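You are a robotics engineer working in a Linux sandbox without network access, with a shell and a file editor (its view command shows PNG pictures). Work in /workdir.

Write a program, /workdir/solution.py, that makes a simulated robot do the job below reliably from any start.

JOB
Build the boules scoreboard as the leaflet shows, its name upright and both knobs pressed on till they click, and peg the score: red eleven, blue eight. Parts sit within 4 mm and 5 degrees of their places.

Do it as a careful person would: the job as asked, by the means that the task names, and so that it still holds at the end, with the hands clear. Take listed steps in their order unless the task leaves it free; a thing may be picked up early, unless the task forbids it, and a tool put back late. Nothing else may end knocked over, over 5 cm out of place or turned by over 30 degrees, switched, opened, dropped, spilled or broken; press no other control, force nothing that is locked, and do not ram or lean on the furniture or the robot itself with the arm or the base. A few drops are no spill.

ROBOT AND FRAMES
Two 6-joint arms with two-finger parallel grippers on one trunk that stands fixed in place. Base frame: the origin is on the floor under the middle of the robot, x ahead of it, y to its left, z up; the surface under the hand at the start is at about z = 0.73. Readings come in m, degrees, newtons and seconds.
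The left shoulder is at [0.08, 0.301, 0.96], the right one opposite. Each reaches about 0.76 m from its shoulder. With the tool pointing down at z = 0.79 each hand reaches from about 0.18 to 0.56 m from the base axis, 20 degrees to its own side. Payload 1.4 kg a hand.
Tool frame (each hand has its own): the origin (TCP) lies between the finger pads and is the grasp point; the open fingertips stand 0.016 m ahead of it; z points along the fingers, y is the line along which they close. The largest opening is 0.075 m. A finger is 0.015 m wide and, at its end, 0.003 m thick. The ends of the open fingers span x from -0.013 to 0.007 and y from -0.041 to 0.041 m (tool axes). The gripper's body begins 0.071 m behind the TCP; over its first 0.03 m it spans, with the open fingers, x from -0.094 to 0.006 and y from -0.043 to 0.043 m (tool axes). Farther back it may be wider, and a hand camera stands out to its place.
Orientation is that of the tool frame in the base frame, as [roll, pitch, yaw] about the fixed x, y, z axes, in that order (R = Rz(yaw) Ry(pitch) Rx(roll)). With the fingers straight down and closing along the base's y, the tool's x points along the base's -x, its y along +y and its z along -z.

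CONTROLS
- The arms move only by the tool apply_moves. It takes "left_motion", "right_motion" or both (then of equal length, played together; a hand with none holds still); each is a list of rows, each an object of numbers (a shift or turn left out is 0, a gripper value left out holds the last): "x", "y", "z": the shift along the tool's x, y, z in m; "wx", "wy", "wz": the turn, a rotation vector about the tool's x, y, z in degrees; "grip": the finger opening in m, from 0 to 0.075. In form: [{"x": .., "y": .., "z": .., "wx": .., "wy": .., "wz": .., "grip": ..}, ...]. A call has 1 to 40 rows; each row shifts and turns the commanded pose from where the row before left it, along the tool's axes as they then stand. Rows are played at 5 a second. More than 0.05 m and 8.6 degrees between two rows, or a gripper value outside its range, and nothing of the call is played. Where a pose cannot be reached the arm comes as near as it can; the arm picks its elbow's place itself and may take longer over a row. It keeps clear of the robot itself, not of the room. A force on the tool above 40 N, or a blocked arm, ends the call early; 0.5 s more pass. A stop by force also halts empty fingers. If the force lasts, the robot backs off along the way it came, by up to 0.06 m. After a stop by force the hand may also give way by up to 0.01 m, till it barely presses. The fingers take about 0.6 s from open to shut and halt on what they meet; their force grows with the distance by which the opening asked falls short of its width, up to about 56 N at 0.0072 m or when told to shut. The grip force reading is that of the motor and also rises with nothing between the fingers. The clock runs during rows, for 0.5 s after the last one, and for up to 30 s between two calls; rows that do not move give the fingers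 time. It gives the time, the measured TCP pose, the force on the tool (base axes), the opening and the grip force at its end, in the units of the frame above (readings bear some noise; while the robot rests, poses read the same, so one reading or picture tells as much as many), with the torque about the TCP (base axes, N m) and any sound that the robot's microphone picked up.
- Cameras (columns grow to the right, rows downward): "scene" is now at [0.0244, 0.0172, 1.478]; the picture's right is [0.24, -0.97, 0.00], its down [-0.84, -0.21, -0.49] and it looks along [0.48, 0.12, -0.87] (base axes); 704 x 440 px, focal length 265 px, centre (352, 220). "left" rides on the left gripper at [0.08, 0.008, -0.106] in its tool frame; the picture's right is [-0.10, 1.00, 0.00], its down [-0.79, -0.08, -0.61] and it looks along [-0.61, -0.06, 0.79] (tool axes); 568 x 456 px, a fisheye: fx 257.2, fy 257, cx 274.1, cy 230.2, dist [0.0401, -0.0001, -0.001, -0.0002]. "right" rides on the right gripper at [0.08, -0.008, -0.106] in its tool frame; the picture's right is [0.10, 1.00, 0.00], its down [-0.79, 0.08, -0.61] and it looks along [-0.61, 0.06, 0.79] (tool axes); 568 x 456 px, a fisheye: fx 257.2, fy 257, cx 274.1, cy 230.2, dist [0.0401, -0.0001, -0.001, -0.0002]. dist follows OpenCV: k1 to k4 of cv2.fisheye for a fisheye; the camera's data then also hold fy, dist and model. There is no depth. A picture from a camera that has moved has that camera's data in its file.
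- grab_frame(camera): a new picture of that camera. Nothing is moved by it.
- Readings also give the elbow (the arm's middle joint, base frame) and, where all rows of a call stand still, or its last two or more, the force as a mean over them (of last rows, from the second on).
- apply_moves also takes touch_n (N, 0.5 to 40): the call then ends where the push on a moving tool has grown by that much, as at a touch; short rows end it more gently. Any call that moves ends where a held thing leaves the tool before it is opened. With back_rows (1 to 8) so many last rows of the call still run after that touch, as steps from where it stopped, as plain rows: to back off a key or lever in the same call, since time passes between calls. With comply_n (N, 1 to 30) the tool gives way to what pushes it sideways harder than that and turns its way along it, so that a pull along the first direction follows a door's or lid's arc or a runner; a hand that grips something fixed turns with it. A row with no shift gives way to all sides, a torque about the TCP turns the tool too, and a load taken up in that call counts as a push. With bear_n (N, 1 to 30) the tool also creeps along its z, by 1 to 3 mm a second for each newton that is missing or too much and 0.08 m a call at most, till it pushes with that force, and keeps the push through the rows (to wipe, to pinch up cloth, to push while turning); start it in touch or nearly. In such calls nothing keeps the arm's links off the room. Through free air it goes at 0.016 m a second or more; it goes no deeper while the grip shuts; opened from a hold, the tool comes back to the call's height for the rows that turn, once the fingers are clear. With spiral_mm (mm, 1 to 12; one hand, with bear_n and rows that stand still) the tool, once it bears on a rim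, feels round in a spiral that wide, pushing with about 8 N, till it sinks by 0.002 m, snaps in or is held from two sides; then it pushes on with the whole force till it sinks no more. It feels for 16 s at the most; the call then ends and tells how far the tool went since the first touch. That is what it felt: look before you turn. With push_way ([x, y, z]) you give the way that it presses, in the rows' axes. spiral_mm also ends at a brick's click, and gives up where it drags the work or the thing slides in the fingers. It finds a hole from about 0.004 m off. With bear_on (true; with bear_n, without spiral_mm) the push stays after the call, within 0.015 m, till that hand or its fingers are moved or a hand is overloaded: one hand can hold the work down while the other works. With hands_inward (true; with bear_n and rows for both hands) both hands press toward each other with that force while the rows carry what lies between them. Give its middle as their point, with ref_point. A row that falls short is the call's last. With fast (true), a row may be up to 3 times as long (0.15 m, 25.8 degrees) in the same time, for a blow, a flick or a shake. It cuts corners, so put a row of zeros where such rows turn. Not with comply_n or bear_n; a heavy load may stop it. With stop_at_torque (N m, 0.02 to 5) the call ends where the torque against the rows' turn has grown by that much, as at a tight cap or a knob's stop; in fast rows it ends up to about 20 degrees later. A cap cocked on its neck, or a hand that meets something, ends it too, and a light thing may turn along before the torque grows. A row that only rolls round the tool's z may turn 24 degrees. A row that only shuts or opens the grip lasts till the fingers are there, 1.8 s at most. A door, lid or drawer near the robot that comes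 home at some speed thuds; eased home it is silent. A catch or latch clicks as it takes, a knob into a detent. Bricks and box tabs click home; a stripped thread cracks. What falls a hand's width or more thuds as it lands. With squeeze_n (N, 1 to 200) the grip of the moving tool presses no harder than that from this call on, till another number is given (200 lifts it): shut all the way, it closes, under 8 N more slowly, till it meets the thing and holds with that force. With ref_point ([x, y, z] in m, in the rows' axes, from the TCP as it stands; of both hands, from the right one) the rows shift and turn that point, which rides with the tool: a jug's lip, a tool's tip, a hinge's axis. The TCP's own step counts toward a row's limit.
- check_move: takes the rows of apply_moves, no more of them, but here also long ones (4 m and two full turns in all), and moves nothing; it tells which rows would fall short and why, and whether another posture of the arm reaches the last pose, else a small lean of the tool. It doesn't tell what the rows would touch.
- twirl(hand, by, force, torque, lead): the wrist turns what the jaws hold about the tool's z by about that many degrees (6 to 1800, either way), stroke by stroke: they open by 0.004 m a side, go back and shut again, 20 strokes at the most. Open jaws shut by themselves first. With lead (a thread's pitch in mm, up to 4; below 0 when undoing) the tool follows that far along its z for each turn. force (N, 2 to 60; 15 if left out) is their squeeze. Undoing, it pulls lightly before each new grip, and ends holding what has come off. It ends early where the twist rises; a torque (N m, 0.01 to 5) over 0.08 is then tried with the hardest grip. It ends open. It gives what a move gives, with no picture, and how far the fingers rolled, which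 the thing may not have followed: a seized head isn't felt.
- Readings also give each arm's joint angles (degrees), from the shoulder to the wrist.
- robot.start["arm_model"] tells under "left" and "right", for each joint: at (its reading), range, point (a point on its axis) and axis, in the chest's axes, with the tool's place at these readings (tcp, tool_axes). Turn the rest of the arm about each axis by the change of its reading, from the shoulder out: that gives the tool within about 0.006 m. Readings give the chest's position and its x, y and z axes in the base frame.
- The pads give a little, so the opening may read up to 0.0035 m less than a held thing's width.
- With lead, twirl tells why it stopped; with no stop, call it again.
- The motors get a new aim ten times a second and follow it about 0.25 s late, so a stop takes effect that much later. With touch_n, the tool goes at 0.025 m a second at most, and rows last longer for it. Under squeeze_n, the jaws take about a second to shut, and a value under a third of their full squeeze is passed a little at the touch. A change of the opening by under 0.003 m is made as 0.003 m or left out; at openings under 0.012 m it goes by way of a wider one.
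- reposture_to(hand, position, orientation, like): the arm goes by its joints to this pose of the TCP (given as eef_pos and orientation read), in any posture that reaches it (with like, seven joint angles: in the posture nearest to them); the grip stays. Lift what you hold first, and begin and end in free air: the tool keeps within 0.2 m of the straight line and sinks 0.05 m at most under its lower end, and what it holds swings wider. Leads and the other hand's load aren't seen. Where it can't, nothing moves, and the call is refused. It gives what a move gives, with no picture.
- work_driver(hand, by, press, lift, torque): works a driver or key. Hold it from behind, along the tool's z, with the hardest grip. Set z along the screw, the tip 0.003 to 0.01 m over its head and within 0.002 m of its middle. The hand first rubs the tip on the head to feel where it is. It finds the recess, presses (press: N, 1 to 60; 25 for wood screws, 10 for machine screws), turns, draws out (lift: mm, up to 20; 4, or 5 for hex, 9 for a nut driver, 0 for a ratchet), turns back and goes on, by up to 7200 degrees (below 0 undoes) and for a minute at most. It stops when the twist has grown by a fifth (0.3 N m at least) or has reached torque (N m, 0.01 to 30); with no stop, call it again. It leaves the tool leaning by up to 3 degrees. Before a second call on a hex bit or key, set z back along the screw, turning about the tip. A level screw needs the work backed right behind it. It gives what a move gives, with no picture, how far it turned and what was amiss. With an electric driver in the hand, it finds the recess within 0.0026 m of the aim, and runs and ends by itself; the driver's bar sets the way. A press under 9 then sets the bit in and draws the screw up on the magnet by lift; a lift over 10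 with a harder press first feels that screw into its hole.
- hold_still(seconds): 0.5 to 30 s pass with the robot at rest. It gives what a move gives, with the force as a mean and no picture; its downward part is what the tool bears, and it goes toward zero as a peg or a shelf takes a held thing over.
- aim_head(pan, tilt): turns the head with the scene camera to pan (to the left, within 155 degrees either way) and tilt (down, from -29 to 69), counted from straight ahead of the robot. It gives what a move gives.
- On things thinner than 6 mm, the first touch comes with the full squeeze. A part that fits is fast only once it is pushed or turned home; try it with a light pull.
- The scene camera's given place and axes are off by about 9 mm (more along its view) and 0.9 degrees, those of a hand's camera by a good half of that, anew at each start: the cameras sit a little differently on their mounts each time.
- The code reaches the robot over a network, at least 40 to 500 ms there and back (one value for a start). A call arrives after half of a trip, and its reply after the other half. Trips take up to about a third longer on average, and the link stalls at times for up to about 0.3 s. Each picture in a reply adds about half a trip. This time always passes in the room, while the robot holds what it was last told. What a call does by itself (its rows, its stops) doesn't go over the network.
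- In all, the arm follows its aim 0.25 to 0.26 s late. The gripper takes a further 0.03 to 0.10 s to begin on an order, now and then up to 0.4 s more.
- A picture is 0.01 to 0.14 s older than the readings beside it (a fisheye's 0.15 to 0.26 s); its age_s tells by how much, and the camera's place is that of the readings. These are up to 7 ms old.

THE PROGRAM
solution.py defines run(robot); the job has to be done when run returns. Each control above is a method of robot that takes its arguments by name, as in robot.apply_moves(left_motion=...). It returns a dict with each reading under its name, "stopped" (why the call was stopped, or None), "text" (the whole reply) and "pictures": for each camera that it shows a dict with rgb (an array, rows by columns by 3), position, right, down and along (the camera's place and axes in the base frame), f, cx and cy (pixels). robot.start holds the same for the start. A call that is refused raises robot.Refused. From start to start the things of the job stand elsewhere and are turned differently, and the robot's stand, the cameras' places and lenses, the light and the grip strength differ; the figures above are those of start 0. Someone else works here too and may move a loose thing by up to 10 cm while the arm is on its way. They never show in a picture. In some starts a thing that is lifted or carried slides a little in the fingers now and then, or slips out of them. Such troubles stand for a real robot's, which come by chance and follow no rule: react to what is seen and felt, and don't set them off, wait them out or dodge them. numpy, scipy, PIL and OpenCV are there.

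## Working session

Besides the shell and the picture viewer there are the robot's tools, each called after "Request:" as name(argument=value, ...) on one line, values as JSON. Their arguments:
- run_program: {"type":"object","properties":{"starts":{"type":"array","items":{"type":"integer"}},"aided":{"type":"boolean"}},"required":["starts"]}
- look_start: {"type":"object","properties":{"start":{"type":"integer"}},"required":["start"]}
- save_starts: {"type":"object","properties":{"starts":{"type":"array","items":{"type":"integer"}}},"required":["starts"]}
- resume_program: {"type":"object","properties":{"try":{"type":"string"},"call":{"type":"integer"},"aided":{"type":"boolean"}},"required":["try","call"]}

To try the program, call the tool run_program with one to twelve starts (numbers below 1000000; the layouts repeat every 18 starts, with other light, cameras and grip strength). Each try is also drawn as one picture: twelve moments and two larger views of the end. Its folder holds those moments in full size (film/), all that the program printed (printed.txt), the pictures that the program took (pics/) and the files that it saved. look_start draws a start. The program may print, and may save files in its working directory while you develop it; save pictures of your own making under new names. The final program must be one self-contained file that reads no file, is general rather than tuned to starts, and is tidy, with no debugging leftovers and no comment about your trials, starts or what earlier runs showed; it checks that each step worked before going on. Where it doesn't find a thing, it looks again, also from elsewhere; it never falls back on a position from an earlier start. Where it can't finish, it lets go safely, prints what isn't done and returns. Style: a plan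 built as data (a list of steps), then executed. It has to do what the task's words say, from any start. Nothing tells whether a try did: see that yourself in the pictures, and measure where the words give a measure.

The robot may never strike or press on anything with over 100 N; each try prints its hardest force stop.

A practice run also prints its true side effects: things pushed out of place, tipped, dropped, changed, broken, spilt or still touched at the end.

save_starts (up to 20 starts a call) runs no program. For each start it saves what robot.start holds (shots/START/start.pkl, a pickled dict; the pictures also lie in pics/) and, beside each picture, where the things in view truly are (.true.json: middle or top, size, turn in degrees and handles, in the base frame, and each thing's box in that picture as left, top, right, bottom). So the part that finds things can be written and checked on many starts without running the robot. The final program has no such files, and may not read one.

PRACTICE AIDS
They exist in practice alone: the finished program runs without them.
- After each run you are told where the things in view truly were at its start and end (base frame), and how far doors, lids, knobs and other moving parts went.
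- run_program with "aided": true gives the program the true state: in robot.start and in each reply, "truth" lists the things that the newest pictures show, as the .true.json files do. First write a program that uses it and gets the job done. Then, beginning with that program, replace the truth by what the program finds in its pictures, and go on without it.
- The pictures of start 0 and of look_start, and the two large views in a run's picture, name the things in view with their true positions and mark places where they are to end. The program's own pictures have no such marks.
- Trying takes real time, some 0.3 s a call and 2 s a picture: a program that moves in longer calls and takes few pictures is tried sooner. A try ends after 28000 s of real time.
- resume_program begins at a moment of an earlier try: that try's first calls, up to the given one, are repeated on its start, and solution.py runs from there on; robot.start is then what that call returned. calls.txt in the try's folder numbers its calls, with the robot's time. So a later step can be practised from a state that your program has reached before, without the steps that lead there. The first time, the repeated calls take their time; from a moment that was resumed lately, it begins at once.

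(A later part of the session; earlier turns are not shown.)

```bash
cd /workdir; cat src/h_job.py src/i_plan.py
```

```text
# ---------------------------------------------------------------- the job

# Looks over the table: how far each arm is turned outward, and how far the hands lean.
SURVEY = [((35, 5), 28), ((-5, -30), 28), ((-35, 10), 0), ((10, -35), 0), ((70, 35), 25), ((35, -5), 5)]
CLEARLY = 2.0            # the merit of a thing that is seen beyond doubt


def seat_pose(things, name):
    """Where a part belongs, going by the parts that it goes into."""
    seat = SEATS[name]
    poses = [things[base].pose @ inv(SEATS[base].pose) @ seat.pose for base in seat.bases]
    if len(poses) == 1:
        return poses[0]
    left, right = (apply(pose, tip + seat.depth * Z) for pose, tip in zip(poses, seat.tips))
    x, z = unit(right - left), unit(sum(poses)[:3, 2])
    return frame([x, np.cross(z, x), z], (left + right) / 2 - seat.depth * z)


def nearest_twin(kind, pose, other):
    """Of the turns that leave a thing the same, the one that takes its pose nearest to another."""
    return kind.twins[np.argmin(apart(pose @ kind.twins, other)[1])]


def misfit(things, body):
    """How far a part is out of its seat, and how far off its line."""
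    seat, home = SEATS[body.name], seat_pose(things, body.name)
    tip, way = np.mean(seat.tips, 0), np.array(seat.way)
    offset = apply(inv(home) @ body.pose @ inv(nearest_twin(body.kind, home, body.pose)), tip) - tip
    return -offset @ way, norm(np.cross(offset, way))


def engaged(things, body):
    """Whether a part is at least a little way into its seat."""
    if body.name == "foot":
        return False
    out, aside = misfit(things, body)
    return -0.02 < out < SEATS[body.name].depth - 0.001 and aside < 0.008


class Fitting:
    """A held part on the way into its seat, where it is to be let go so far short."""

    def __init__(self, things, arm, twin, short):
        self.things, self.arm, self.twin, self.short = things, arm, twin, short
        self.body, self.seat = arm.load, SEATS[arm.load.name]
        if engaged(things, self.body):
            self.twin = nearest_twin(self.body.kind, self.home, self.body.pose)

    @property
    def home(self):
        return seat_pose(self.things, self.body.name)

    @property
    def way(self):
        return self.home[:3, :3] @ self.seat.way

    @property
    def tip(self):
        """In the tool's frame."""
        return apply(self.body.rel @ inv(self.twin), np.mean(self.seat.tips, 0))

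    @property
    def out(self):
        """How far the part has still to go."""
        return (apply(self.aim(0.0), self.tip) - apply(self.arm.tool.pose, self.tip)) @ self.way

    def aim(self, out):
        """The tool's pose with the part in line with its seat and so far out of it."""
        return move(-out * self.way) @ self.home @ self.twin @ inv(self.body.rel)


class Job(Mover):
    """What the plan's steps do, and how they are checked."""

    def __init__(self, world):
        super().__init__(world)
        self.things, self.table = world.things, None
        self.placed, self.doubted = set(), set()
        self.surveyed = self.inspected = False

    # ------------------------------------------------------------ checks

    def is_surveyed(self):
        return self.surveyed

    def has_site(self):
        return self.table is not None

    def knows_all(self):
        return all(body.known for body in self.things.values())

    def has_room(self):
        return self.has_site() and (any(arm.load for arm in self.world.arms) or not self.obstacles())

    def is_placed(self, name):
        if name != "foot" or not self.has_site():
            return name in self.placed
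        distance, degrees = apart(self.things[name].pose, self.table.site)
        return self.things[name].parent is None and distance < 0.02 and degrees < 8

    def is_inspected(self):
        return self.inspected

    def obstacles(self):
        """Loose parts on the board's site, but for the one whose turn it is."""
        turns = [name for name in SEATS if not self.is_placed(name)]
        return [body for body in self.table.loose() if [body.name] != turns[:1] and self.table.in_the_way(body, self.table.site)]

    # ------------------------------------------------------------ finding things

    def look(self, *cameras, target=None):
        """New pictures; loose things that aren't where they were are sought in them, the target most readily."""
        world, views = self.world, self.world.look(*cameras)
        for body in world.known():
            if body.parent is None and sum(map(world.merit, world.family(body))) < (0 if target and target.rides_on(body) else -1.2):
                world.search(body, views, (*body.centre[:2], 0.16))
        if any(body.seated for body in world.known()):
            self.table.site = self.things["foot"].pose
        return views

    def survey(self):
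        """Looks over the table with the arms out of the way, then from the hands; what no hand saw clearly counts as not found."""
        world, sure = self.world, set()
        loose = [body for name, body in self.things.items() if name not in IN_HOLDER]
        for arm in world.arms:
            self.travel(arm, arm.polar(-arm.chain.side * heading(arm.tool.pose[:3, 3] - arm.chain.base), 0.2, 0.99, 10))
            self.park(arm)
        views = self.look("scene")
        for body in loose:
            world.search(body, views)
        for k, (outwards, lean) in enumerate(SURVEY):
            for arm, outward in sorted(zip(world.arms, outwards), key=lambda pair: -pair[1]):
                self.travel(arm, arm.polar(outward, 0.28, 1.02, lean, 20 * (-1) ** (k + 1)))
            views = self.look(*HANDS)
            sure = {body for body in loose if body.known and world.merit(body) > (-0.5 if body in sure else CLEARLY)}
            for body in set(loose) - sure:
                self.lose(body, tumbled=False)
            sure |= {body for body in loose if body not in sure and world.search(body, views) and world.merit(body) > CLEARLY}
            if k >= 2 and len(sure) == len(loose):
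                break
        for body in set(loose) - sure:
            self.lose(body, tumbled=False)
        self.surveyed = True

    def choose_site(self):
        self.table = Table(self.world, self.random)
        self.table.choose_site()

    def lose(self, body, tumbled=True):
        body.tumbled |= tumbled
        for member in self.world.family(body):
            member.known = False
            self.placed.discard(member.name)

    def find(self):
        """Looks for a lost thing where it was last, and then farther and farther from there."""
        body = next(body for body in self.things.values() if not body.known)
        last = np.r_[body.centre[:2], TABLE]
        x, y = grid((0.3, 0.52), np.arange(-0.4, 0.7, 0.2))
        places = [body.centre, last] + sorted(np.c_[x, y, np.full(len(x), TABLE)], key=lambda place: norm(place - last))
        for k, place in enumerate(places):
            across, wide = place + self.random.normal(size=3), np.outer((-1, 1), (0.04 if k == 0 else 0.12) * Y)
            for arm in self.world.arms:
                if not arm.load and not self.observe(arm, place + wide, across):
                    self.park(arm)
                across = arm.camera.pose[:3, 3]
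            if self.recognise(body, self.look(*HANDS, "scene")):
                return
        raise Trouble("can't find the " + body.name)

    def recognise(self, body, views):
        """Whether the pictures show a lost thing in the holder, in its seat or lying loose."""
        world, holder = self.world, self.things["holder"]
        if body.name in IN_HOLDER:
            pose = holder.pose @ move(np.array(IN_HOLDER[body.name]) * MM)
            if apart(pose, body.pose)[0] < 0.25 and world.spot(body, views, holder, [pose], spread(1.5, 2)):
                return True
        bases = SEATS[body.name].bases if body.name in SEATS else ()
        if bases and all(map(self.is_placed, bases)) and misfit(self.things, body)[1] < 0.04 and self.spot_seated(body, views):
            return True
        return world.search(body, views)

    def spot_seated(self, body, views):
        """Whether the pictures show a part in its seat, however deep."""
        seat, home = SEATS[body.name], seat_pose(self.things, body.name)
        poses = [home @ move(-out * np.array(seat.way)) for out in np.arange(0, min(seat.depth, 0.06), 0.006)]
        return self.world.spot(body, views, self.things[seat.bases[0]], poses, spread((0.6, 0.6, 3), 1))

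    # ------------------------------------------------------------ taking and leaving

    def take(self, body, leg):
        """Takes a part up, or only grips it if it is in its seat; where it has been moved, nothing is taken."""
        arm, planned, lifts = leg.arm, body.pose @ leg.twin, not body.seated
        opening = leg.grip.width + 2 * body.kind.spare
        self.park(self.other(arm))
        self.fingers(arm, opening)
        self.travel(arm, arm.angles(planned @ leg.grip.pose @ shift(z=-STANDOFF)))
        for back, tolerance in ((0.028, 0.004), (0.018, 0.0015)):
            self.look(arm.hand, target=body)
            self.check_place(body)
            pose = body.pose @ nearest_twin(body.kind, body.pose, planned)
            distance, degrees = apart(pose, planned)
            if distance > 0.02 or degrees > 12:
                return
            tool = pose @ leg.grip.pose
            self.settle(arm, tool @ shift(z=-back), tolerance, tool[:3, 2])
        self.doubted.discard(body)
        self.approach(arm, tool, 0.0013)
        if self.fingers(arm, 0.0, squeeze_n=body.kind.squeeze)["stopped"]:
            self.fingers(arm, 0.0, squeeze_n=min(body.kind.squeeze, 7))
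            self.fingers(arm, 0.0, squeeze_n=body.kind.squeeze)
        if not -0.005 < arm.gap - leg.grip.width < 0.003:
            self.fingers(arm, max(opening, arm.gap + 0.008))
            self.lose(body)
            self.back_off(arm)
            raise Trouble("missed the " + body.name)
        # The pads centre the thing and square it up.
        held = leg.grip.pose @ twist(untwist(inv(tool) @ arm.tool.pose) * (1, 0, 1, 0, 1, 0))
        body.settle(arm.tool, inv(held), in_pads(held, 1.5, 2) + spread(0.3, 0.8))
        arm.load, arm.burden, arm.grip = body, body.kind.weight, held
        if lifts:
            self.approach(arm, shift(z=LIFT) @ arm.tool.pose, 0.007)
        self.look_at_load(arm, arm.hand)

    def check_place(self, body):
        """A part that doesn't show where it is thought to be is sought from elsewhere before the fingers go there."""
        if self.world.merit(body) < 0 and body not in self.doubted:
            self.doubted.add(body)
            holder = self.things["holder"]
            gone = body.parent is holder and sum(map(self.world.merit, self.world.family(holder))) < 0
            self.lose(holder if gone else body, tumbled=False)
            raise Trouble("the " + body.name + " isn't where it was")

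    def look_at_load(self, arm, *cameras, moved=True):
        """New pictures of a held part, which may have slid in the fingers if it has been moved."""
        self.check_load(arm)
        if moved:
            arm.load.loosen(in_pads(inv(arm.load.rel), 1.5, 1.5))
        self.look(*cameras, target=self.things["foot"])
        self.check_load(arm)

    def check_load(self, arm):
        body = arm.load
        if arm.gap < min(grip.width for grip in body.kind.grips) / 3:
            arm.load, arm.burden = None, 0.0
            self.world.lay(body, body.pose, LOOSE)
            self.lose(body)
            raise Trouble("the " + body.name + " slipped out")

    def release(self, arm):
        """Opens the fingers and draws them back."""
        body, arm.load = arm.load, None
        self.fingers(arm, arm.gap + 2 * body.kind.spare)
        self.back_off(arm)

    def put(self, arm, pose):
        """Lays the held thing down on the table in a pose."""
        body = arm.load
        self.park(self.other(arm))
        self.travel(arm, arm.angles(shift(z=LIFT) @ pose @ arm.hold))
        self.look_at_load(arm, arm.hand)
        self.settle(arm, shift(z=0.018) @ pose @ arm.hold, 0.003, Z)
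        self.approach(arm, shift(z=-0.001) @ pose @ arm.hold, 0.0025)
        self.relax(arm)
        body.tumbled &= bool(body.failures)
        self.world.lay(body, at_rest(body, body.pose), LAID)
        self.release(arm)
        self.look(arm.hand, target=body)

    def set_down(self, arm):
        """Leaves a held part in its seat if it is part way in, the slate in its holder, and others on a free spot."""
        body, holder = arm.load, self.things["holder"]
        if engaged(self.things, body):
            return self.leave(Fitting(self.things, arm, None, 0.0))
        try:
            if body.name == "slate":
                slot = Stop(body.kind, holder.pose @ move(np.array(IN_HOLDER["slate"]) * MM))
                leg = Transfer(self.world.arms, body, set(self.world.known()) - {holder}).anywhere([slot])
            else:
                leg = self.next_leg(body, aside=True)[1]
        except NoGrip:
            # It is lowered to the table as it hangs from the hand.
            spheres, tool, body.tumbled = self.space(arm).spheres, hand_axes(lean=15), True
            tool = shift(z=0.002 - (apply(tool, spheres[:, :3])[:, 2] - spheres[:, 3]).min()) @ tool
            leg = Transfer(self.world.arms, body, self.world.known()).anywhere(self.table.spots(body, rest=tool @ inv(arm.hold)))
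        self.put(arm, leg.stop.poses[leg.choice])

    # ------------------------------------------------------------ putting together

    def insert(self, fitting):
        across, clicks = fitting.arm.camera.pose[:3, 3], self.world.clicks
        for _ in range(3):
            if not engaged(self.things, fitting.body):
                across = self.line_up(fitting, across)
            if self.enter(fitting) or not self.withdraw(fitting):
                break
        else:
            fitting.body.tumbled = True
            raise Trouble("the " + fitting.body.name + " won't go in")
        try:
            if fitting.seat.clicks and fitting.out < 0.006:
                self.press(fitting)
        finally:
            if self.world.clicks > clicks and fitting.seat.clicks:
                self.placed.add(fitting.body.name)
            self.leave(fitting)
        if not self.verify(fitting.body):
            raise Trouble("the " + fitting.body.name + " isn't home")

    def line_up(self, fitting, across):
        """Holds a part just before its seat, watched by the other hand across a line of sight; where that one looked from."""
        arm, seat, watcher, home = fitting.arm, fitting.seat, self.other(fitting.arm), fitting.home
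        if apart(arm.tool.pose, fitting.aim(seat.depth + 0.01))[0] > 0.02:
            self.park(watcher)
            self.travel(arm, arm.angles(fitting.aim(seat.depth + 0.02)))
            across = arm.camera.pose[:3, 3]
        swept = [(shape, move(fitting.way * deeper) @ T) for shape, T in arm.solids() for deeper in (0.02, fitting.out)]
        self.observe(watcher, apply(home, np.array(seat.tips)) - seat.depth * fitting.way, across, swept)
        for first, above, tolerance in ((True, 0.01, 0.003), (False, 0.007, 0.0013)):
            self.look_at_load(arm, *HANDS, moved=first)
            if apart(home, fitting.home)[0] > 0.02:
                raise Trouble("the board has moved")
            self.settle(arm, fitting.aim(seat.depth + above), tolerance, fitting.way, fitting.tip)
        self.glide(arm, fitting.aim(seat.depth - 0.002), 0.05)
        return watcher.camera.pose[:3, 3]

    def enter(self, fitting):
        """Feels a part into its seat; whether it went in far enough to be let go."""
        arm, seat, stalls, stirs, least = fitting.arm, fitting.seat, 0, 0, fitting.out
        while stalls < 4 and stirs < 15:
            out = fitting.out
            inside = seat.depth - out
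            if misfit(self.things, fitting.body)[1] > 0.009:
                return False
            if out < fitting.short + (0.003 if stalls > 1 or fitting.short else 0.002 if stalls else 0.0015):
                if not fitting.short and not seat.clicks:
                    self.bed(fitting)
                return True
            if inside > 0.003 and not stalls:
                self.glide(arm, fitting.aim(max(out - min(2 * inside, 0.02), fitting.short - 0.003)), 0.1)
            else:
                radius, stirs = 0.001 if inside > 0.003 else 0.002 + 0.001 * stalls, stirs + 1
                self.stir(arm, fitting.aim(out), fitting.tip, fitting.way, seat.touch * (1 + stalls / 2), radius, seat.sway)
            stalls, least = 0 if fitting.out < least - 0.001 else stalls + 1, min(least, fitting.out)
            if stirs % 4 == 3:
                self.look_at_load(arm, *HANDS)
                stirs, least = stirs + 1, fitting.out
        return engaged(self.things, fitting.body) and fitting.out < max(*seat.slides, min(seat.depth / 2, 0.015))

    def bed(self, fitting):
        """Bears on a part till it goes no deeper."""
        for _ in range(4):
            out = fitting.out
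            self.stir(fitting.arm, fitting.aim(out), fitting.tip, fitting.way, 1.7 * fitting.seat.touch, 0.0005, fitting.seat.sway)
            if fitting.out > out - 0.001:
                break

    def withdraw(self, fitting):
        """Works a part back out of its seat; whether it came free."""
        arm, seat, stalls = fitting.arm, fitting.seat, 0
        while stalls < 4 and fitting.out < seat.depth + 0.005:
            out = fitting.out
            self.glide(arm, fitting.aim(out + 0.012), 0.1)
            if fitting.out < out + 0.004:
                self.stir(arm, fitting.aim(fitting.out), fitting.tip, fitting.way, -seat.touch, 0.001, seat.sway)
            stalls += fitting.out < out + 0.004
        return stalls < 4

    def press(self, fitting):
        """Presses ever harder till it clicks, as long as something holds against it."""
        arm, q, clicks = fitting.arm, fitting.arm.angles(fitting.aim(0.0)), self.world.clicks
        rest = arm.orders([q], rubs=False)[0]
        for force in np.arange(6, min(arm.strength(q) + 3, 36), 2.5):
            if self.world.clicks == clicks and fitting.out > -0.005 - 0.0004 * force:
                self.play(arm, np.linspace(arm.order, rest + arm.strain(q, force * fitting.way, fitting.tip), 4)[1:])

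    def leave(self, fitting):
        """Lets go of a part in its seat."""
        body, base = fitting.body, self.things[fitting.seat.bases[0]]
        if not fitting.short:
            self.relax(fitting.arm, 0.5 * fitting.seat.touch * fitting.way)
        out = fitting.out if fitting.out > fitting.short + 0.004 else 0.0
        depth = 0.4 if body.name in self.placed else 3.0
        body.settle(base, inv(base.pose) @ move(-out * fitting.way) @ fitting.home, spread((0.5, 0.5, depth), 0.8))
        self.release(fitting.arm)

    def verify(self, body):
        """Looks whether a part is home, from other sides if need be; a knob is home once it has clicked."""
        base, seen = self.things[SEATS[body.name].bases[0]], 0
        for arm in (None, *self.world.arms):
            if arm:
                self.observe(arm, np.array([body.centre]), self.other(arm).camera.pose[:3, 3], thing=body)
            views = self.look(*HANDS)
            if SEATS[body.name].clicks:
                return body.name in self.placed
            if self.world.merit(body) > 0 or self.spot_seated(body, views):
                seen += 1
                if misfit(self.things, body)[0] < 0.0025:
                    body.settle(base, inv(base.pose) @ seat_pose(self.things, body.name), spread(0.4, 0.6))
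                    self.placed.add(body.name)
                    return True
        self.placed.discard(body.name)
        if not seen:
            self.lose(body)
        return False

    # ------------------------------------------------------------ whole steps

    def next_leg(self, body, aside):
        """The goal of a part's way and its next leg; a part that is only put aside goes where it will be handy."""
        name, site = body.name, self.table.site
        goal = seat_stop(name, site @ SEATS[name].pose if aside or name == "foot" else seat_pose(self.things, name))
        if body.parent is None:
            self.world.lay(body, at_rest(body, body.pose), LAID)
        transfer = Transfer(self.world.arms, body, self.world.known())
        if not aside:
            return goal, transfer.plan(goal, lambda: [] if body.seated or engaged(self.things, body) else self.table.spots(body))
        goal.things = self.table.standing(name, site)
        try:
            return goal, transfer.plan(goal, lambda: self.table.spots(body), direct=False)
        except NoGrip:
            return goal, transfer.anywhere(self.table.spots(body))

    def bring(self, name, aside=False):
        """Takes a part to its place, or only out of the way; one that is still in the hand is taken anew if it can be."""
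        body, self.inspected = self.things[name], False
        for arm in self.world.arms:
            if arm.load and not arm.load.name == name == "slate":
                self.set_down(arm)
        if body.seated and not body.failures and self.verify(body):
            return
        for _ in range(10):
            if not body.known:
                raise Trouble("lost the " + name)
            goal, leg = self.next_leg(body, aside)
            try:
                if leg.arm.load is not body:
                    self.take(body, leg)
                elif leg.stop is goal and name != "foot":
                    return self.insert(Fitting(self.things, leg.arm, goal.twins[leg.choice], goal.slides[leg.choice]))
                else:
                    self.put(leg.arm, leg.stop.poses[leg.choice])
                    if aside or leg.stop is goal:
                        return
            except Trouble:
                body.failures.append((leg.arm, leg.grip.pose))
                raise
        raise Trouble("too many regrasps")

    def place(self, name):
        """Brings a part to its place; where no grip does, the things that lie nearest to it are moved."""
        try:
            self.bring(name)
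        except NoGrip:
            body = self.things[name]
            for arm in self.world.arms:
                if arm.load:
                    self.set_down(arm)
            near = [other for other in self.table.loose() if other is not body and self.world.crowded(body, body.pose, 0.05, [other])]
            if near:
                self.bring(near[self.random.integers(len(near))].name, aside=True)
            raise

    def clear_site(self):
        for body in self.random.permutation(self.obstacles()):
            self.bring(body.name, aside=True)

    def inspect(self):
        """Looks at the whole board from its front."""
        points = apply(self.things["foot"].pose, [(-0.08, -0.03, 0.02), (0.08, 0.0, 0.2)])
        for arm in self.world.arms:
            self.park(arm)
        for arm in self.world.arms:
            self.observe(arm, points, apply(self.things["foot"].pose, X))
        self.look(*HANDS, "scene")
        unseen = [self.things[name] for name in SEATS if name != "foot" and self.world.merit(self.things[name]) <= 0]
        self.inspected = all([self.verify(body) for body in unseen])

    def stand_down(self):
        """Lets go of whatever is held, and draws the hands back."""
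        for arm, _ in itertools.product(self.world.arms, range(3)):
            try:
                if arm.load:
                    self.check_load(arm)
                    self.set_down(arm)
                self.park(arm)
            except Trouble as trouble:
                print("while letting go:", trouble)


# ---------------------------------------------------------------- the plan

@dataclass(eq=False)
class Step:
    words: str
    action: object           # what the job does,
    check: object            # and how it tells that this is done
    arguments: tuple = ()


def placing(words, name):
    return Step(words, Job.place, Job.is_placed, (name,))


PLAN = [
    Step("look over the table", Job.survey, Job.is_surveyed),
    Step("know where all parts are", Job.find, Job.knows_all),
    Step("choose the board's site", Job.choose_site, Job.has_site),
    Step("make room for the board", Job.clear_site, Job.has_room),
    placing("lay the foot ready", "foot"),
    placing("stand the red post on the left", "red post"),
    placing("stand the blue post on the right", "blue post"),
    placing("slide the slate between the posts", "slate"),
    placing("put the name bar on, upright", "name bar"),
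    placing("press the left knob on till it clicks", "first knob"),
    placing("press the right knob on till it clicks", "second knob"),
    placing("stand the chalk in its hole", "chalk"),
    placing("lay the jack on its ring", "jack"),
    placing(f"peg red {SCORE['red']}", "first peg"),
    placing(f"peg blue {SCORE['blue']}", "second peg"),
    Step("look the board over", Job.inspect, Job.is_inspected),
]
TRIES = 8


def execute(job, plan):
    """Does the first step that isn't done, again and again; the steps that are left when one has had all its tries."""
    tries, farthest = Counter(), 0
    while True:
        left = list(itertools.dropwhile(lambda step: step.check(job, *step.arguments), plan))
        if len(plan) - len(left) > farthest:
            tries, farthest = Counter(), len(plan) - len(left)
        if not left or tries[left[0]] == TRIES:
            return left
        step = left[0]
        tries[step] += 1
        try:
            for arm in job.world.arms:
                if arm.load:
                    job.look_at_load(arm, arm.hand)
            step.action(job, *step.arguments)
        except Trouble as trouble:
            print(f"{step.words}: {trouble}")


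def run(robot):
    job = Job(World(robot))
    try:
        left = execute(job, PLAN)
    finally:
        job.stand_down()
    left = [step.words for step in left if not step.check(job, *step.arguments)]
    print("Not done: " + "; ".join(left) if left else "The board is built and the score is pegged.")
```

```bash
cd /workdir; cat src/a_geometry.py src/b_shapes.py
```

```text
"""Builds the boules scoreboard from its leaflet and pegs the score.

Every part has a small model. One filter fits the models' edges to the pictures of all three
cameras, and so learns where the parts are and how far the arms are from their readings. Grips and
paths are searched for in that picture of the table. The job is a list of steps; each is looked at
after it was done, and is done again where it didn't work.
"""
import itertools
import math
from collections import Counter
from dataclasses import dataclass

import cv2
import numpy as np
from scipy.linalg import block_diag
from scipy.spatial import ConvexHull
from scipy.spatial.transform import Rotation

SCORE = {"red": 11, "blue": 8}
TABLE = 0.73
HANDS = ("left", "right")
X, Y, Z = np.eye(3)


class Trouble(Exception):
    """A step didn't work this time."""


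class NoWay(Trouble):
    """No clear way was found, and nothing has moved."""


class NoGrip(Trouble):
    """No grip takes a part where it has to go."""


# ---------------------------------------------------------------- geometry (metres and degrees)

def norm(v, **options):
    return np.linalg.norm(v, **options)


def unit(v):
    v = np.asarray(v, float)
    return v / np.maximum(norm(v, axis=-1, keepdims=True), 1e-12)


def shift(x=0.0, y=0.0, z=0.0):
    """A pose, or an array of poses, that only shifts."""
    x, y, z = np.broadcast_arrays(x, y, z)
    T = np.tile(np.eye(4), x.shape + (1, 1))
    T[..., 0, 3], T[..., 1, 3], T[..., 2, 3] = x, y, z
    return T


def move(v):
    return shift(*np.moveaxis(np.asarray(v, float), -1, 0))


def turn(axis, degrees):
    """A pose, or an array of poses, that only turns about a unit axis."""
    a = np.radians(degrees)[..., None, None]
    K = np.zeros((4, 4))
    K[:3, :3] = np.cross(np.eye(3), axis)
    return np.eye(4) + np.sin(a) * K + (1 - np.cos(a)) * (K @ K)


def twist(v):
    """The pose of a shift and a rotation vector in radians."""
    T = move(v[:3])
    T[:3, :3] = cv2.Rodrigues(np.array(v[3:], float))[0]
    return T


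def untwist(T):
    return np.r_[T[:3, 3], Rotation.from_matrix(T[:3, :3]).as_rotvec()]


def frame(axes, origin=(0, 0, 0)):
    T = move(origin)
    T[:3, :3] = Rotation.from_matrix(np.array(axes, float).T).as_matrix()
    return T


def inv(T):
    out = np.array(T)
    out[..., :3, :3] = np.swapaxes(T[..., :3, :3], -1, -2)
    out[..., :3, 3] = -(out[..., :3, :3] @ T[..., :3, 3:])[..., 0]
    return out


def apply(T, points):
    """Points moved by a pose; an array of poses gives an array of results."""
    points = np.asarray(points, float)
    origin = T[..., :3, 3] if points.ndim == 1 else T[..., None, :3, 3]
    return points @ np.swapaxes(T[..., :3, :3], -1, -2) + origin


def between(A, B, shares):
    """Poses on the straight way from one to another."""
    step = untwist(inv(A) @ B)
    return np.array([A @ twist(step * share) for share in shares])


def apart(A, B):
    """The distance and the angle between poses."""
    trace = (A[..., :3, :3] * B[..., :3, :3]).sum((-1, -2))
    return norm(A[..., :3, 3] - B[..., :3, 3], axis=-1), np.degrees(np.arccos(np.clip((trace - 1) / 2, -1, 1)))


def angle(u, v):
    return np.degrees(np.arccos(np.clip((unit(u) * unit(v)).sum(-1), -1, 1)))


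def heading(v):
    return np.degrees(np.arctan2(v[..., 1], v[..., 0]))


def wrap(degrees):
    return (degrees + 180) % 360 - 180


def grid(*values):
    """All combinations of the values, as one array for each."""
    return [g.ravel() for g in np.meshgrid(*[np.asarray(v, float) for v in values], indexing="ij")]


def span(reach, step):
    n = int(reach / step + 0.5)
    return np.arange(-n, n + 1) * step


def circle(axis, count):
    u = unit(np.cross(axis, X if abs(axis[0]) < 0.8 else Y))
    a = np.arange(count)[:, None] * (2 * np.pi / count) + 0.1
    return np.cos(a) * u + np.sin(a) * np.cross(axis, u)


def corners(low, high):
    return np.array(list(itertools.product(*zip(low, high))), float)


DOWN = np.diag([-1.0, 1.0, -1.0, 1.0])


def hand_axes(yaw=0.0, lean=0.0, roll=0.0):
    """Fingers down, then leant forward, headed along yaw and rolled about themselves."""
    return turn(Z, yaw) @ turn(Y, -np.asarray(lean)) @ DOWN @ turn(Z, roll)


class Chain:
    """An arm's joints in closed form: a yaw, three pitches, a side bend and a roll."""
    JOINTS = [0, 1, 3, 4, 5, 6]
    LEVEL = np.array([0.0, 0.0, 90.0, 0.0, 90.0, 0.0])
    AHEAD = frame([-Z, Y, X])

    def __init__(self, start, hand):
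        model = start["arm_model"][hand]
        self.low, self.high = np.array(model["range"])[self.JOINTS].T
        chest = frame(start["chest axes"], start["chest position"])
        T, points = chest, []
        for joint, level in zip(self.JOINTS, self.LEVEL):
            point = np.array(model["point"][joint])
            points.append(apply(T, point))
            T = T @ move(point) @ turn(unit(model["axis"][joint]), level - model["at"][joint]) @ move(-point)
        wrist = np.array([points[4][0], points[0][1], points[5][2]])
        self.side = math.copysign(1, model["axis"][0][2])
        self.base = np.array([points[0][0], points[0][1], points[1][2]])
        self.stub = points[1][0] - points[0][0]
        self.upper = points[2][2] - points[1][2]
        self.fore = norm(points[3] - points[2])
        self.crook = math.degrees(math.asin((points[3][2] - points[2][2]) / self.fore))
        self.neck = wrist[0] - points[3][0]
        self.tool = self.AHEAD[:3, :3].T @ (apply(T, model["tcp"]) - wrist)

    def links(self, q):
        """Frames at the shoulder, elbow, forearm's end and wrist, and the tool's pose."""
        q = np.moveaxis(np.asarray(q, float) - self.LEVEL, -1, 0)
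        shoulder = move(self.base) @ turn(Z, self.side * q[0]) @ shift(self.stub) @ turn(Y, q[1])
        elbow = shoulder @ shift(z=self.upper) @ turn(Y, q[2] - self.crook)
        end = elbow @ shift(self.fore) @ turn(Y, q[3] + self.crook)
        wrist = end @ shift(self.neck) @ turn(Z, -self.side * q[4])
        return shoulder, elbow, end, wrist, wrist @ turn(X, self.side * q[5]) @ self.AHEAD @ move(self.tool)

    def pose(self, q):
        return self.links(q)[-1]

    def jacobian(self, q):
        """The tool's shift and turn (radians) for one degree at each joint."""
        shoulder, elbow, end, wrist, tool = self.links(q)
        axes = np.array([self.side * Z, shoulder[:3, 1], elbow[:3, 1], end[:3, 1],
                         -self.side * wrist[:3, 2], self.side * wrist[:3, 0]])
        points = np.array([self.base] + [T[:3, 3] for T in (shoulder, elbow, end, wrist, wrist)])
        return np.radians(np.vstack([np.cross(axes, tool[:3, 3] - points).T, axes.T]))

    def angles(self, T):
        """Joint angles for poses of the tool; the elbow is far out of its range where the arm is too short."""
        wrist = apply(T, -self.tool) - self.base
        yaw = heading(wrist)
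        M = turn(Z, -yaw) @ T @ inv(self.AHEAD)
        pitch = np.arctan2(-M[..., 2, 0], M[..., 0, 0])
        bend = np.degrees(np.arcsin(np.clip(M[..., 1, 0], -1, 1)))
        roll = np.degrees(np.arctan2(-M[..., 1, 2], M[..., 1, 1]))
        out = np.hypot(wrist[..., 0], wrist[..., 1]) - self.stub - self.neck * np.cos(pitch)
        up = wrist[..., 2] + self.neck * np.sin(pitch)
        c = (out ** 2 + up ** 2 - self.upper ** 2 - self.fore ** 2) / (2 * self.upper * self.fore)
        fold = np.arccos(np.clip(c, -1, 1))
        shoulder = np.degrees(np.arctan2(out, up) - np.arctan2(self.fore * np.sin(fold), self.upper + self.fore * np.cos(fold)))
        elbow = np.degrees(fold) + self.crook
        return np.stack([self.side * yaw, shoulder, np.where(c < 1, elbow, -300 * c),
                         wrap(np.degrees(pitch) - shoulder - elbow + 90), 90 - self.side * bend, self.side * roll], -1)

    def slack(self, q):
        """Degrees to the nearest joint limit; a stretched elbow and a hard side bend count as limits."""
        low = np.maximum(self.low, [-110, -60, self.crook + 12, -90, 18, -180])
        high = np.minimum(self.high, [110, 110, 180, 90, 162, 180])
        return np.minimum(q - low, high - q).min(-1)

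    def can_follow(self, path):
        """Whether a path of joint angles keeps within the joints' ranges, and has no jumps."""
        within = (path > self.low - 1) & (path < self.high + 1) & (path[:, 2:3] > self.crook + 3)
        return within.all() and (np.abs(np.diff(path, axis=0)) < 20).all()


# ---------------------------------------------------------------- the parts' models (millimetres)

MM = 0.001
CUES = ("crease", "hole", "dark", "steel", "white", "wood", "red", "blue", "yellow", "orange", "brown")


class Shape:
    """A thing's looks and bulk: edges to find in pictures, and convex solids. Built in millimetres."""

    def __init__(self):
        self.solids, self.blocks, self.rods, self.balls = [], [], [], []
        self.edges = np.zeros((0, 17))

    def solid(self, vertices):
        vertices = np.asarray(vertices, float) * MM
        planes = ConvexHull(vertices).equations
        self.solids.append(planes[np.unique(planes.round(5), axis=0, return_index=True)[1]])
        self.blocks.append((vertices.min(0), vertices.max(0)))
        return self

    @property
    def middle(self):
        return np.mean(self.blocks[0], axis=0)

    def spheres(self):
        """Centres and radii of spheres that fill the blocks."""
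        rows = []
        for low, high in self.blocks:
            radius = (high - low).min() / 2
            counts = np.ceil((high - low - 2 * radius) / max(1.6 * radius, 0.012) - 1e-6).astype(int) + 1
            centres = grid(*[np.linspace(a + radius, b - radius, n) for a, b, n in zip(low, high, counts)])
            rows.append(np.column_stack(centres + [np.full(counts.prod(), radius)]))
        return np.vstack(rows)

    def _edge(self, points, along, out, face, other, cue):
        columns = [np.broadcast_to(np.asarray(v, float), points.shape) for v in (along, out, face, other)]
        labels = np.tile([CUES.index(cue), norm(points[1] - points[0]) * MM], (len(points), 1))
        self.edges = np.vstack([self.edges, np.hstack([points * MM, labels] + columns)])

    def line(self, a, b, out, face, other, cue, gap=4):
        """A straight edge between two faces; out points away from the stuff that cue names."""
        a, b = np.asarray(a, float), np.asarray(b, float)
        points = np.linspace(a, b, max(3, round(norm(b - a) / gap)) + 2)[1:-1]
        self._edge(points, unit(b - a), out, face, other, cue)
        return self

    def box(self, low, high, cue=None, skip=()):
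        """skip names the faces, like "-z", whose edges don't show."""
        ends = np.array([low, high], float)
        for u, i, j in itertools.product(range(3), (0, 1), (0, 1)):
            v = (u + 1) % 3
            if cue and "-+"[i] + "xyz"[u] not in skip and "-+"[j] + "xyz"[v] not in skip:
                a, b = ends.copy()
                a[u] = b[u] = ends[i, u]
                a[v] = b[v] = ends[j, v]
                one, two = np.eye(3)[u] * (2 * i - 1), np.eye(3)[v] * (2 * j - 1)
                self.line(a, b, one + two, one, two, cue)
        return self.solid(corners(low, high))

    def patch(self, centre, u, v, cue, gap=2):
        """A rectangle with the half sides u and v, in the face that looks along u x v."""
        face = unit(np.cross(u, v))
        for out, along in ((u, v), (-u, v), (v, u), (-v, u)):
            self.line(centre + out - along, centre + out + along, out, face, face, cue, gap)
        return self

    def hole(self, centre, face, radius, count):
        rim = circle(face, count)
        self._edge(centre + radius * rim, np.cross(face, rim), rim, face, face, "hole")
        return self

    def rod(self, x, y, low, high, radius, cue, rims=()):
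        """An upright cylinder; rims lists the ends (-1, 1) that show."""
        self.rods.append((np.array([x, y, low]) * MM, np.array([x, y, high]) * MM, radius * MM, CUES.index(cue)))
        ring = circle(Z, 24)
        for end in rims:
            centre = np.array([x, y, high if end > 0 else low])
            self._edge(centre + radius * ring, np.cross(Z, ring), ring + end * Z, end * Z, ring, cue)
        return self.solid(np.vstack([radius * circle(Z, 12) + (x, y, z) for z in (low, high)]))

    def ball(self, z, radius, cue):
        self.balls.append((z * MM * Z, radius * MM, CUES.index(cue)))
        return self.solid(np.vstack([radius * (math.cos(a) * circle(Z, 8) + math.sin(a) * Z) + z * Z
                                     for a in (-1.3, -0.65, 0, 0.65, 1.3)]))

    def outline(self, eye):
        """The edge points that face an eye, as rows of place, cue, spacing, direction and outward way."""
        E = self.edges.copy()
        view = unit(eye - E[:, :3])
        facing = np.sort([(view * E[:, 11:14]).sum(1), (view * E[:, 14:17]).sum(1)], axis=0)
        flat = (E[:, 11:14] * E[:, 14:17]).sum(1) > 0.99
        E[(facing[0] > 0) & ~flat, 3] = CUES.index("crease")
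        rows = [E[np.where(flat | (facing[0] > 0), facing[0] > 0.15, facing[1] > 0), :11]]
        for a, b, radius, cue in self.rods:
            off = (eye - a) * (1, 1, 0)
            c = min(radius / max(norm(off), 1e-6), 1.0)
            line = np.linspace(a, b, max(3, round(norm(b - a) / 0.002)) + 2)[1:-1]
            for side in (-1, 1) if c < 0.9 else ():
                out = c * unit(off) + side * math.sqrt(1 - c * c) * np.cross(Z, unit(off))
                rows.append(np.hstack([line + radius * out, np.tile(np.r_[cue, 0.002, Z, out], (len(line), 1))]))
        for centre, radius, cue in self.balls:
            view, c = unit(eye - centre), min(radius / norm(eye - centre), 0.99)
            ring = circle(view, 48)
            out = c * view + math.sqrt(1 - c * c) * ring
            rows.append(np.hstack([centre + radius * out, np.tile([cue, radius / 8], (48, 1)), np.cross(view, ring), out]))
        return np.vstack(rows)

    def hides(self, eye, points, grow):
        """Which points lie in or behind the solids, grown by so much, as seen from the eye."""
        hidden = np.zeros(len(points), bool)
        for planes in self.solids:
            start = planes[:, :3] @ eye + planes[:, 3] - grow
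            if start.max() > 0:
                slope = (points - eye) @ planes[:, :3].T + 1e-12
                t = -start / slope
                hidden |= np.where(slope < 0, t, 0).max(1) < np.where(slope >= 0, t, 1).min(1).clip(0, 1)
        return hidden


FOOT_TOP, POST_HEIGHT, BAR_HEIGHT, TENON = 25.6, 165.0, 24.0, 18.0
SIDE = {"red": -1, "blue": 1}
CHALK_HOLE, RING = (25.0, -26.0), (-25.0, -26.0)


def mortise(colour):
    return np.array([65.0 * SIDE[colour], 22.0, FOOT_TOP])


def score_hole(points):
    """Even scores run up a post's left side and odd ones up its right."""
    return np.array([10.0 if points % 2 else -10.0, -9.0, 16.0 + 21.0 * (points // 2)])


def foot_shape():
    """It stands on z = 0 with its front to -y; so do the other parts."""
    shape = Shape().box((-110, -52, 0), (110, 52, FOOT_TOP), "wood")
    for colour in SIDE:
        shape.patch(mortise(colour), 16.5 * X, 6.3 * Y, "hole")
    return shape.hole(np.r_[CHALK_HOLE, FOOT_TOP], Z, 6.4, 20).rod(*RING, FOOT_TOP, 31, 15, "crease", (1,))


def post_shape(colour):
    left, right = sorted((20 * SIDE[colour], -26 * SIDE[colour]))
    shape = Shape().box((left, -9, 0), (right, 9, POST_HEIGHT), colour)
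    for points in range(14):
        shape.hole(score_hole(points), -Y, 2.7, 8)
    return shape.box((-16, -6, -TENON), (16, 6, 0), "wood", ("+z",)).rod(0, 0, POST_HEIGHT, POST_HEIGHT + 34, 4, "wood")


def bar_shape():
    shape = Shape().box((-95, -12, 0), (95, 12, BAR_HEIGHT), "wood")
    for x in (-65, 65):
        shape.hole(np.array([x, 0, BAR_HEIGHT]), Z, 4.4, 16).hole(x * X, -Z, 4.4, 16)
    return shape


def leaflet_shape():
    """A panel that leans back from its lower edge; its brown plan view stands out."""
    up = np.array([0, math.sin(math.radians(28)), math.cos(math.radians(28))])
    plan = 101.5 * X + 50 * up
    shape = Shape().patch(153 * up, 210 * X, 149 * up, "white", 12).patch(plan, 72.5 * X, 34 * up, "wood", 4)
    shape.solid([plan + x * X + h * up + y * Y for x in (-72.5, 72.5) for h in (-34, 34) for y in (0, 5)])
    for k in range(8):
        shape.solid([x * X + (37.7 * k + h) * up + y * Y for x in (-210, 210) for h in (0, 37.7) for y in (0, 170 - 22 * k)])
    return shape


@dataclass
class Grip:
    pose: np.ndarray         # the tool's, in the thing's frame
    width: float
    cost: float


def pinches(width, points, closing, ahead, tilts, pads, cost):
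    """Grips that close along an axis, tilted about it from ahead, with a point at a place (x, z) on the pads."""
    grips = []
    for point, tilt, (x, z), side in itertools.product(points, tilts, pads, (1, -1)):
        way = turn(closing, tilt)[:3, :3] @ ahead
        pose = frame([np.cross(side * closing, way), side * closing, way], np.array(point) * MM) @ shift(-x * MM, 0, -z * MM)
        grips.append(Grip(pose, width * MM, cost(point, tilt) + 0.1 * (z - pads[0][1])))
    return grips


def resting(shape, *turns):
    """The shape, turned in these ways, with its middle over the origin and its lowest point on z = 0."""
    poses = []
    for T in turns:
        T = T @ move(-shape.middle)
        lowest = min(apply(T, corners(*block))[:, 2].min() for block in shape.blocks)
        poses.append(shift(z=-lowest) @ T)
    return poses


@dataclass(eq=False)
class Kind:
    """What is known of a kind of thing beforehand."""
    shape: Shape
    cue: str                 # the stuff that it is sought by
    rests: list              # how it can lie on the table, the usual way first
    twins: np.ndarray        # turns that leave it the same
    grips: list = ()
    squeeze: float = 50.0
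    weight: float = 0.1
    spare: float = 0.008     # between it and each open finger
    contrast: float = 1.0    # how well its edges show


SAME, HALVES, ROUND = turn(Z, [0]), turn(Z, [0, 180]), turn(Z, np.arange(0, 360, 15))
UPRIGHT, LYING = np.eye(4), turn(X, -90)


def make_kinds():
    foot, bar, holder = foot_shape(), bar_shape(), Shape().box((-110, -25, 0), (110, 25, 22), "brown")
    slate, leaflet = Shape().box((-43.5, -3, 0), (43.5, 3, 160), "dark"), leaflet_shape()
    jack, chalk = Shape().ball(0, 15, "orange"), Shape().rod(0, 0, 0, 60, 6, "white", (-1, 1))
    knob = Shape().ball(19, 15, "steel").rod(0, 0, 0, 10, 12.5, "steel", (-1,))
    peg = Shape().rod(0, 0, -15.7, 0, 7.2, "yellow", (-1, 1)).rod(0, 0, -17.3, -15.7, 5.6, "yellow", (-1,)).rod(0, 0, 0, 16, 2.5, "wood", (1,))
    walls = [pinches(2 * half, [(x, y, FOOT_TOP) for x in (-65, 65)], Y, -Z, span(30, 5), [(-4, -0.5)], lambda p, t: abs(t) / 12)
             for y, half in ((40.1, 11.9), (-18.1, 33.9))]
    kinds = {
        "foot": Kind(foot, "wood", resting(foot, UPRIGHT), SAME, walls[0] + walls[1], 200, 4.8, 0.0035),
        "bar": Kind(bar, "wood", resting(bar, UPRIGHT, LYING), HALVES,
                    pinches(24, [(x, 0, 12) for x in span(30, 15)], Y, -Z, span(60, 10), [(0, 4), (0, 8)], lambda p, t: abs(p[0]) / 30),
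                    200, 0.8),
        "holder": Kind(holder, "brown", resting(holder, UPRIGHT), SAME),
        "leaflet": Kind(leaflet, "wood", resting(leaflet, UPRIGHT), SAME),
        "slate": Kind(slate, "dark", resting(slate, LYING, UPRIGHT), HALVES,
                      pinches(6, [(x, 0, z) for x in span(24, 12) for z in (146, 153)], Y, -Z, span(80, 5), [(0, 3)],
                              lambda p, t: abs(p[0]) / 30 + (p[2] - 146) / 20), 200, 2.2),
        "jack": Kind(jack, "orange", resting(jack, UPRIGHT), (ROUND[:, None] @ turn(X, span(60, 15))).reshape(-1, 4, 4),
                     pinches(30, [(0, 0, 0)], X, -Z, [0], [(0, 4), (0, 8)], lambda p, t: 0), 25),
        "chalk": Kind(chalk, "white", resting(chalk, LYING, UPRIGHT), ROUND,
                      pinches(12, [(0, 0, 44), (0, 0, 52)], X, -Z, np.arange(0, 121, 10), [(0, 4), (0, 9)],
                              lambda p, t: (p[2] - 44) / 20), 35),
        "knob": Kind(knob, "steel", resting(knob, UPRIGHT, turn(X, -82)), ROUND,
                     pinches(30, [(0, 0, 19)], X, -Z, np.r_[0:41:10, 46, 52, 60:101:10], [(-1, 2), (0, 7)], lambda p, t: t / 60),
                     200, 0.6, contrast=0.72),
        "peg": Kind(peg, "yellow", resting(peg, LYING, UPRIGHT), ROUND,
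                    pinches(14, [(0, 0, -12), (0, 0, -9)], X, Z, np.arange(40, 131, 5), [(1, 9), (2, 11), (3, 12)], lambda p, t: t / 60)
                    + pinches(33.5, [(0, 0, -0.75)], Z, Y, span(40, 10), [(1, 8)], lambda p, t: 2), 40, contrast=0.87),
    }
    for colour in SIDE:
        post = post_shape(colour)
        kinds[colour] = Kind(post, colour, resting(post, *(LYING @ turn(Z, [0, 180, 90, -90]))), SAME,
                             pinches(46, [(-3 * SIDE[colour], 0, z) for z in range(30, 141, 15)], X, Y, np.arange(-70, 41, 5),
                                     [(0, 4), (0, 8)], lambda p, t: abs(p[2] - 70) / 60), 200, 0.95)
    return kinds


KINDS = make_kinds()
PARTS = {"foot": "foot", "red post": "red", "blue post": "blue", "holder": "holder", "name bar": "bar", "slate": "slate",
         "leaflet": "leaflet", "jack": "jack", "chalk": "chalk", "first knob": "knob", "second knob": "knob",
         "first peg": "peg", "second peg": "peg"}
IN_HOLDER = {"slate": (-55, 0, 6), "chalk": (32, 0, 6), "jack": (86, 0, 37)}


# ---------------------------------------------------------------- the robot's model

OPEN = 0.075
CAMERA_MOUNTS = {"left": twist(np.r_[0.0795, 0.0078, -0.1068, np.radians([-28.5, -31.4, 91.7])]),
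                 "right": twist(np.r_[0.0795, -0.0076, -0.1059, np.radians([-30.6, -27.75, 81.05])])}
JAW_OUTLINE = [
    [(-42.7, -37.5, -39.1), (-16.3, -37.5, -0.8), (-3.7, -37.5, 13.2), (5.6, -37.5, 13.4)],
    [(7.2, -39.6, 13.5), (8, -44.2, -14.3), (7.9, -61.8, -55.9), (7.2, -62.5, -63.5), (-21.4, -63, -63.3)],
    [(7.2, 37.5, 14.1), (-3.9, 37.5, 13.9), (-16.7, 37.5, 0.6), (-28, 37.5, -17.3)],
    [(-25.3, 59.4, -70.5), (6.2, 61.2, -69.1), (4.7, 62.2, -51.8), (7.2, 59.6, -49.1), (7.4, 44.5, -13.8), (7.3, 39.9, 12.3)],
    [(7.4, 26.4, -65.2), (8.2, 5, -65.7)],
    [(-41, -30.2, -98.6), (-39.3, -29.1, -89.2)],
    [(-31.7, 27.3, -91.2), (-30.9, 27.7, -99.4)],
]
FINGER_PROFILE = [(14, -5, 3), (6, -12, 5), (-4, -20, 7), (-15, -27, 10), (-29, -37, 16), (-45, -48, 22), (-61, -62, 26)]
PALM = Shape().box((-94, -43, -105), (8, 43, -64)).rod(-44, 0, -215, -105, 31, "dark").box((-14, -22, -135), (101, 22, -110))
FINGERS = {side: Shape().solid([(x, side * y, z) for z, far, thick in FINGER_PROFILE + [(-70, -62, 25)]
                                for x, y in ((far, 0), (8, 0), (8, thick - 1), (0.4 * far, thick - 1))]) for side in (-1, 1)}
TRUNK = Shape().box((-70, -450, 815), (165, 450, 892)).box((-60, -45, 892), (40, 45, 1330))
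LIMB, WRIST = Shape().box((-20, -42, -42), (280, 42, 42)), Shape().box((-30, -35, -35), (100, 35, 95))


def jaw_shape(hand):
    """The open jaws' outline as their own camera sees it; the right hand mirrors the left."""
    shape, mirror = Shape(), 1 if hand == "left" else -1
    for line in JAW_OUTLINE:
        line = np.array(line) * (1, mirror, 1)
        for a, b in zip(line, line[1:]):
            view = unit(CAMERA_MOUNTS[hand][:3, 3] / MM - a)
            shape.line(a, b, mirror * np.cross(b - a, view), view, view, "dark", 2.5)
    return shape
```

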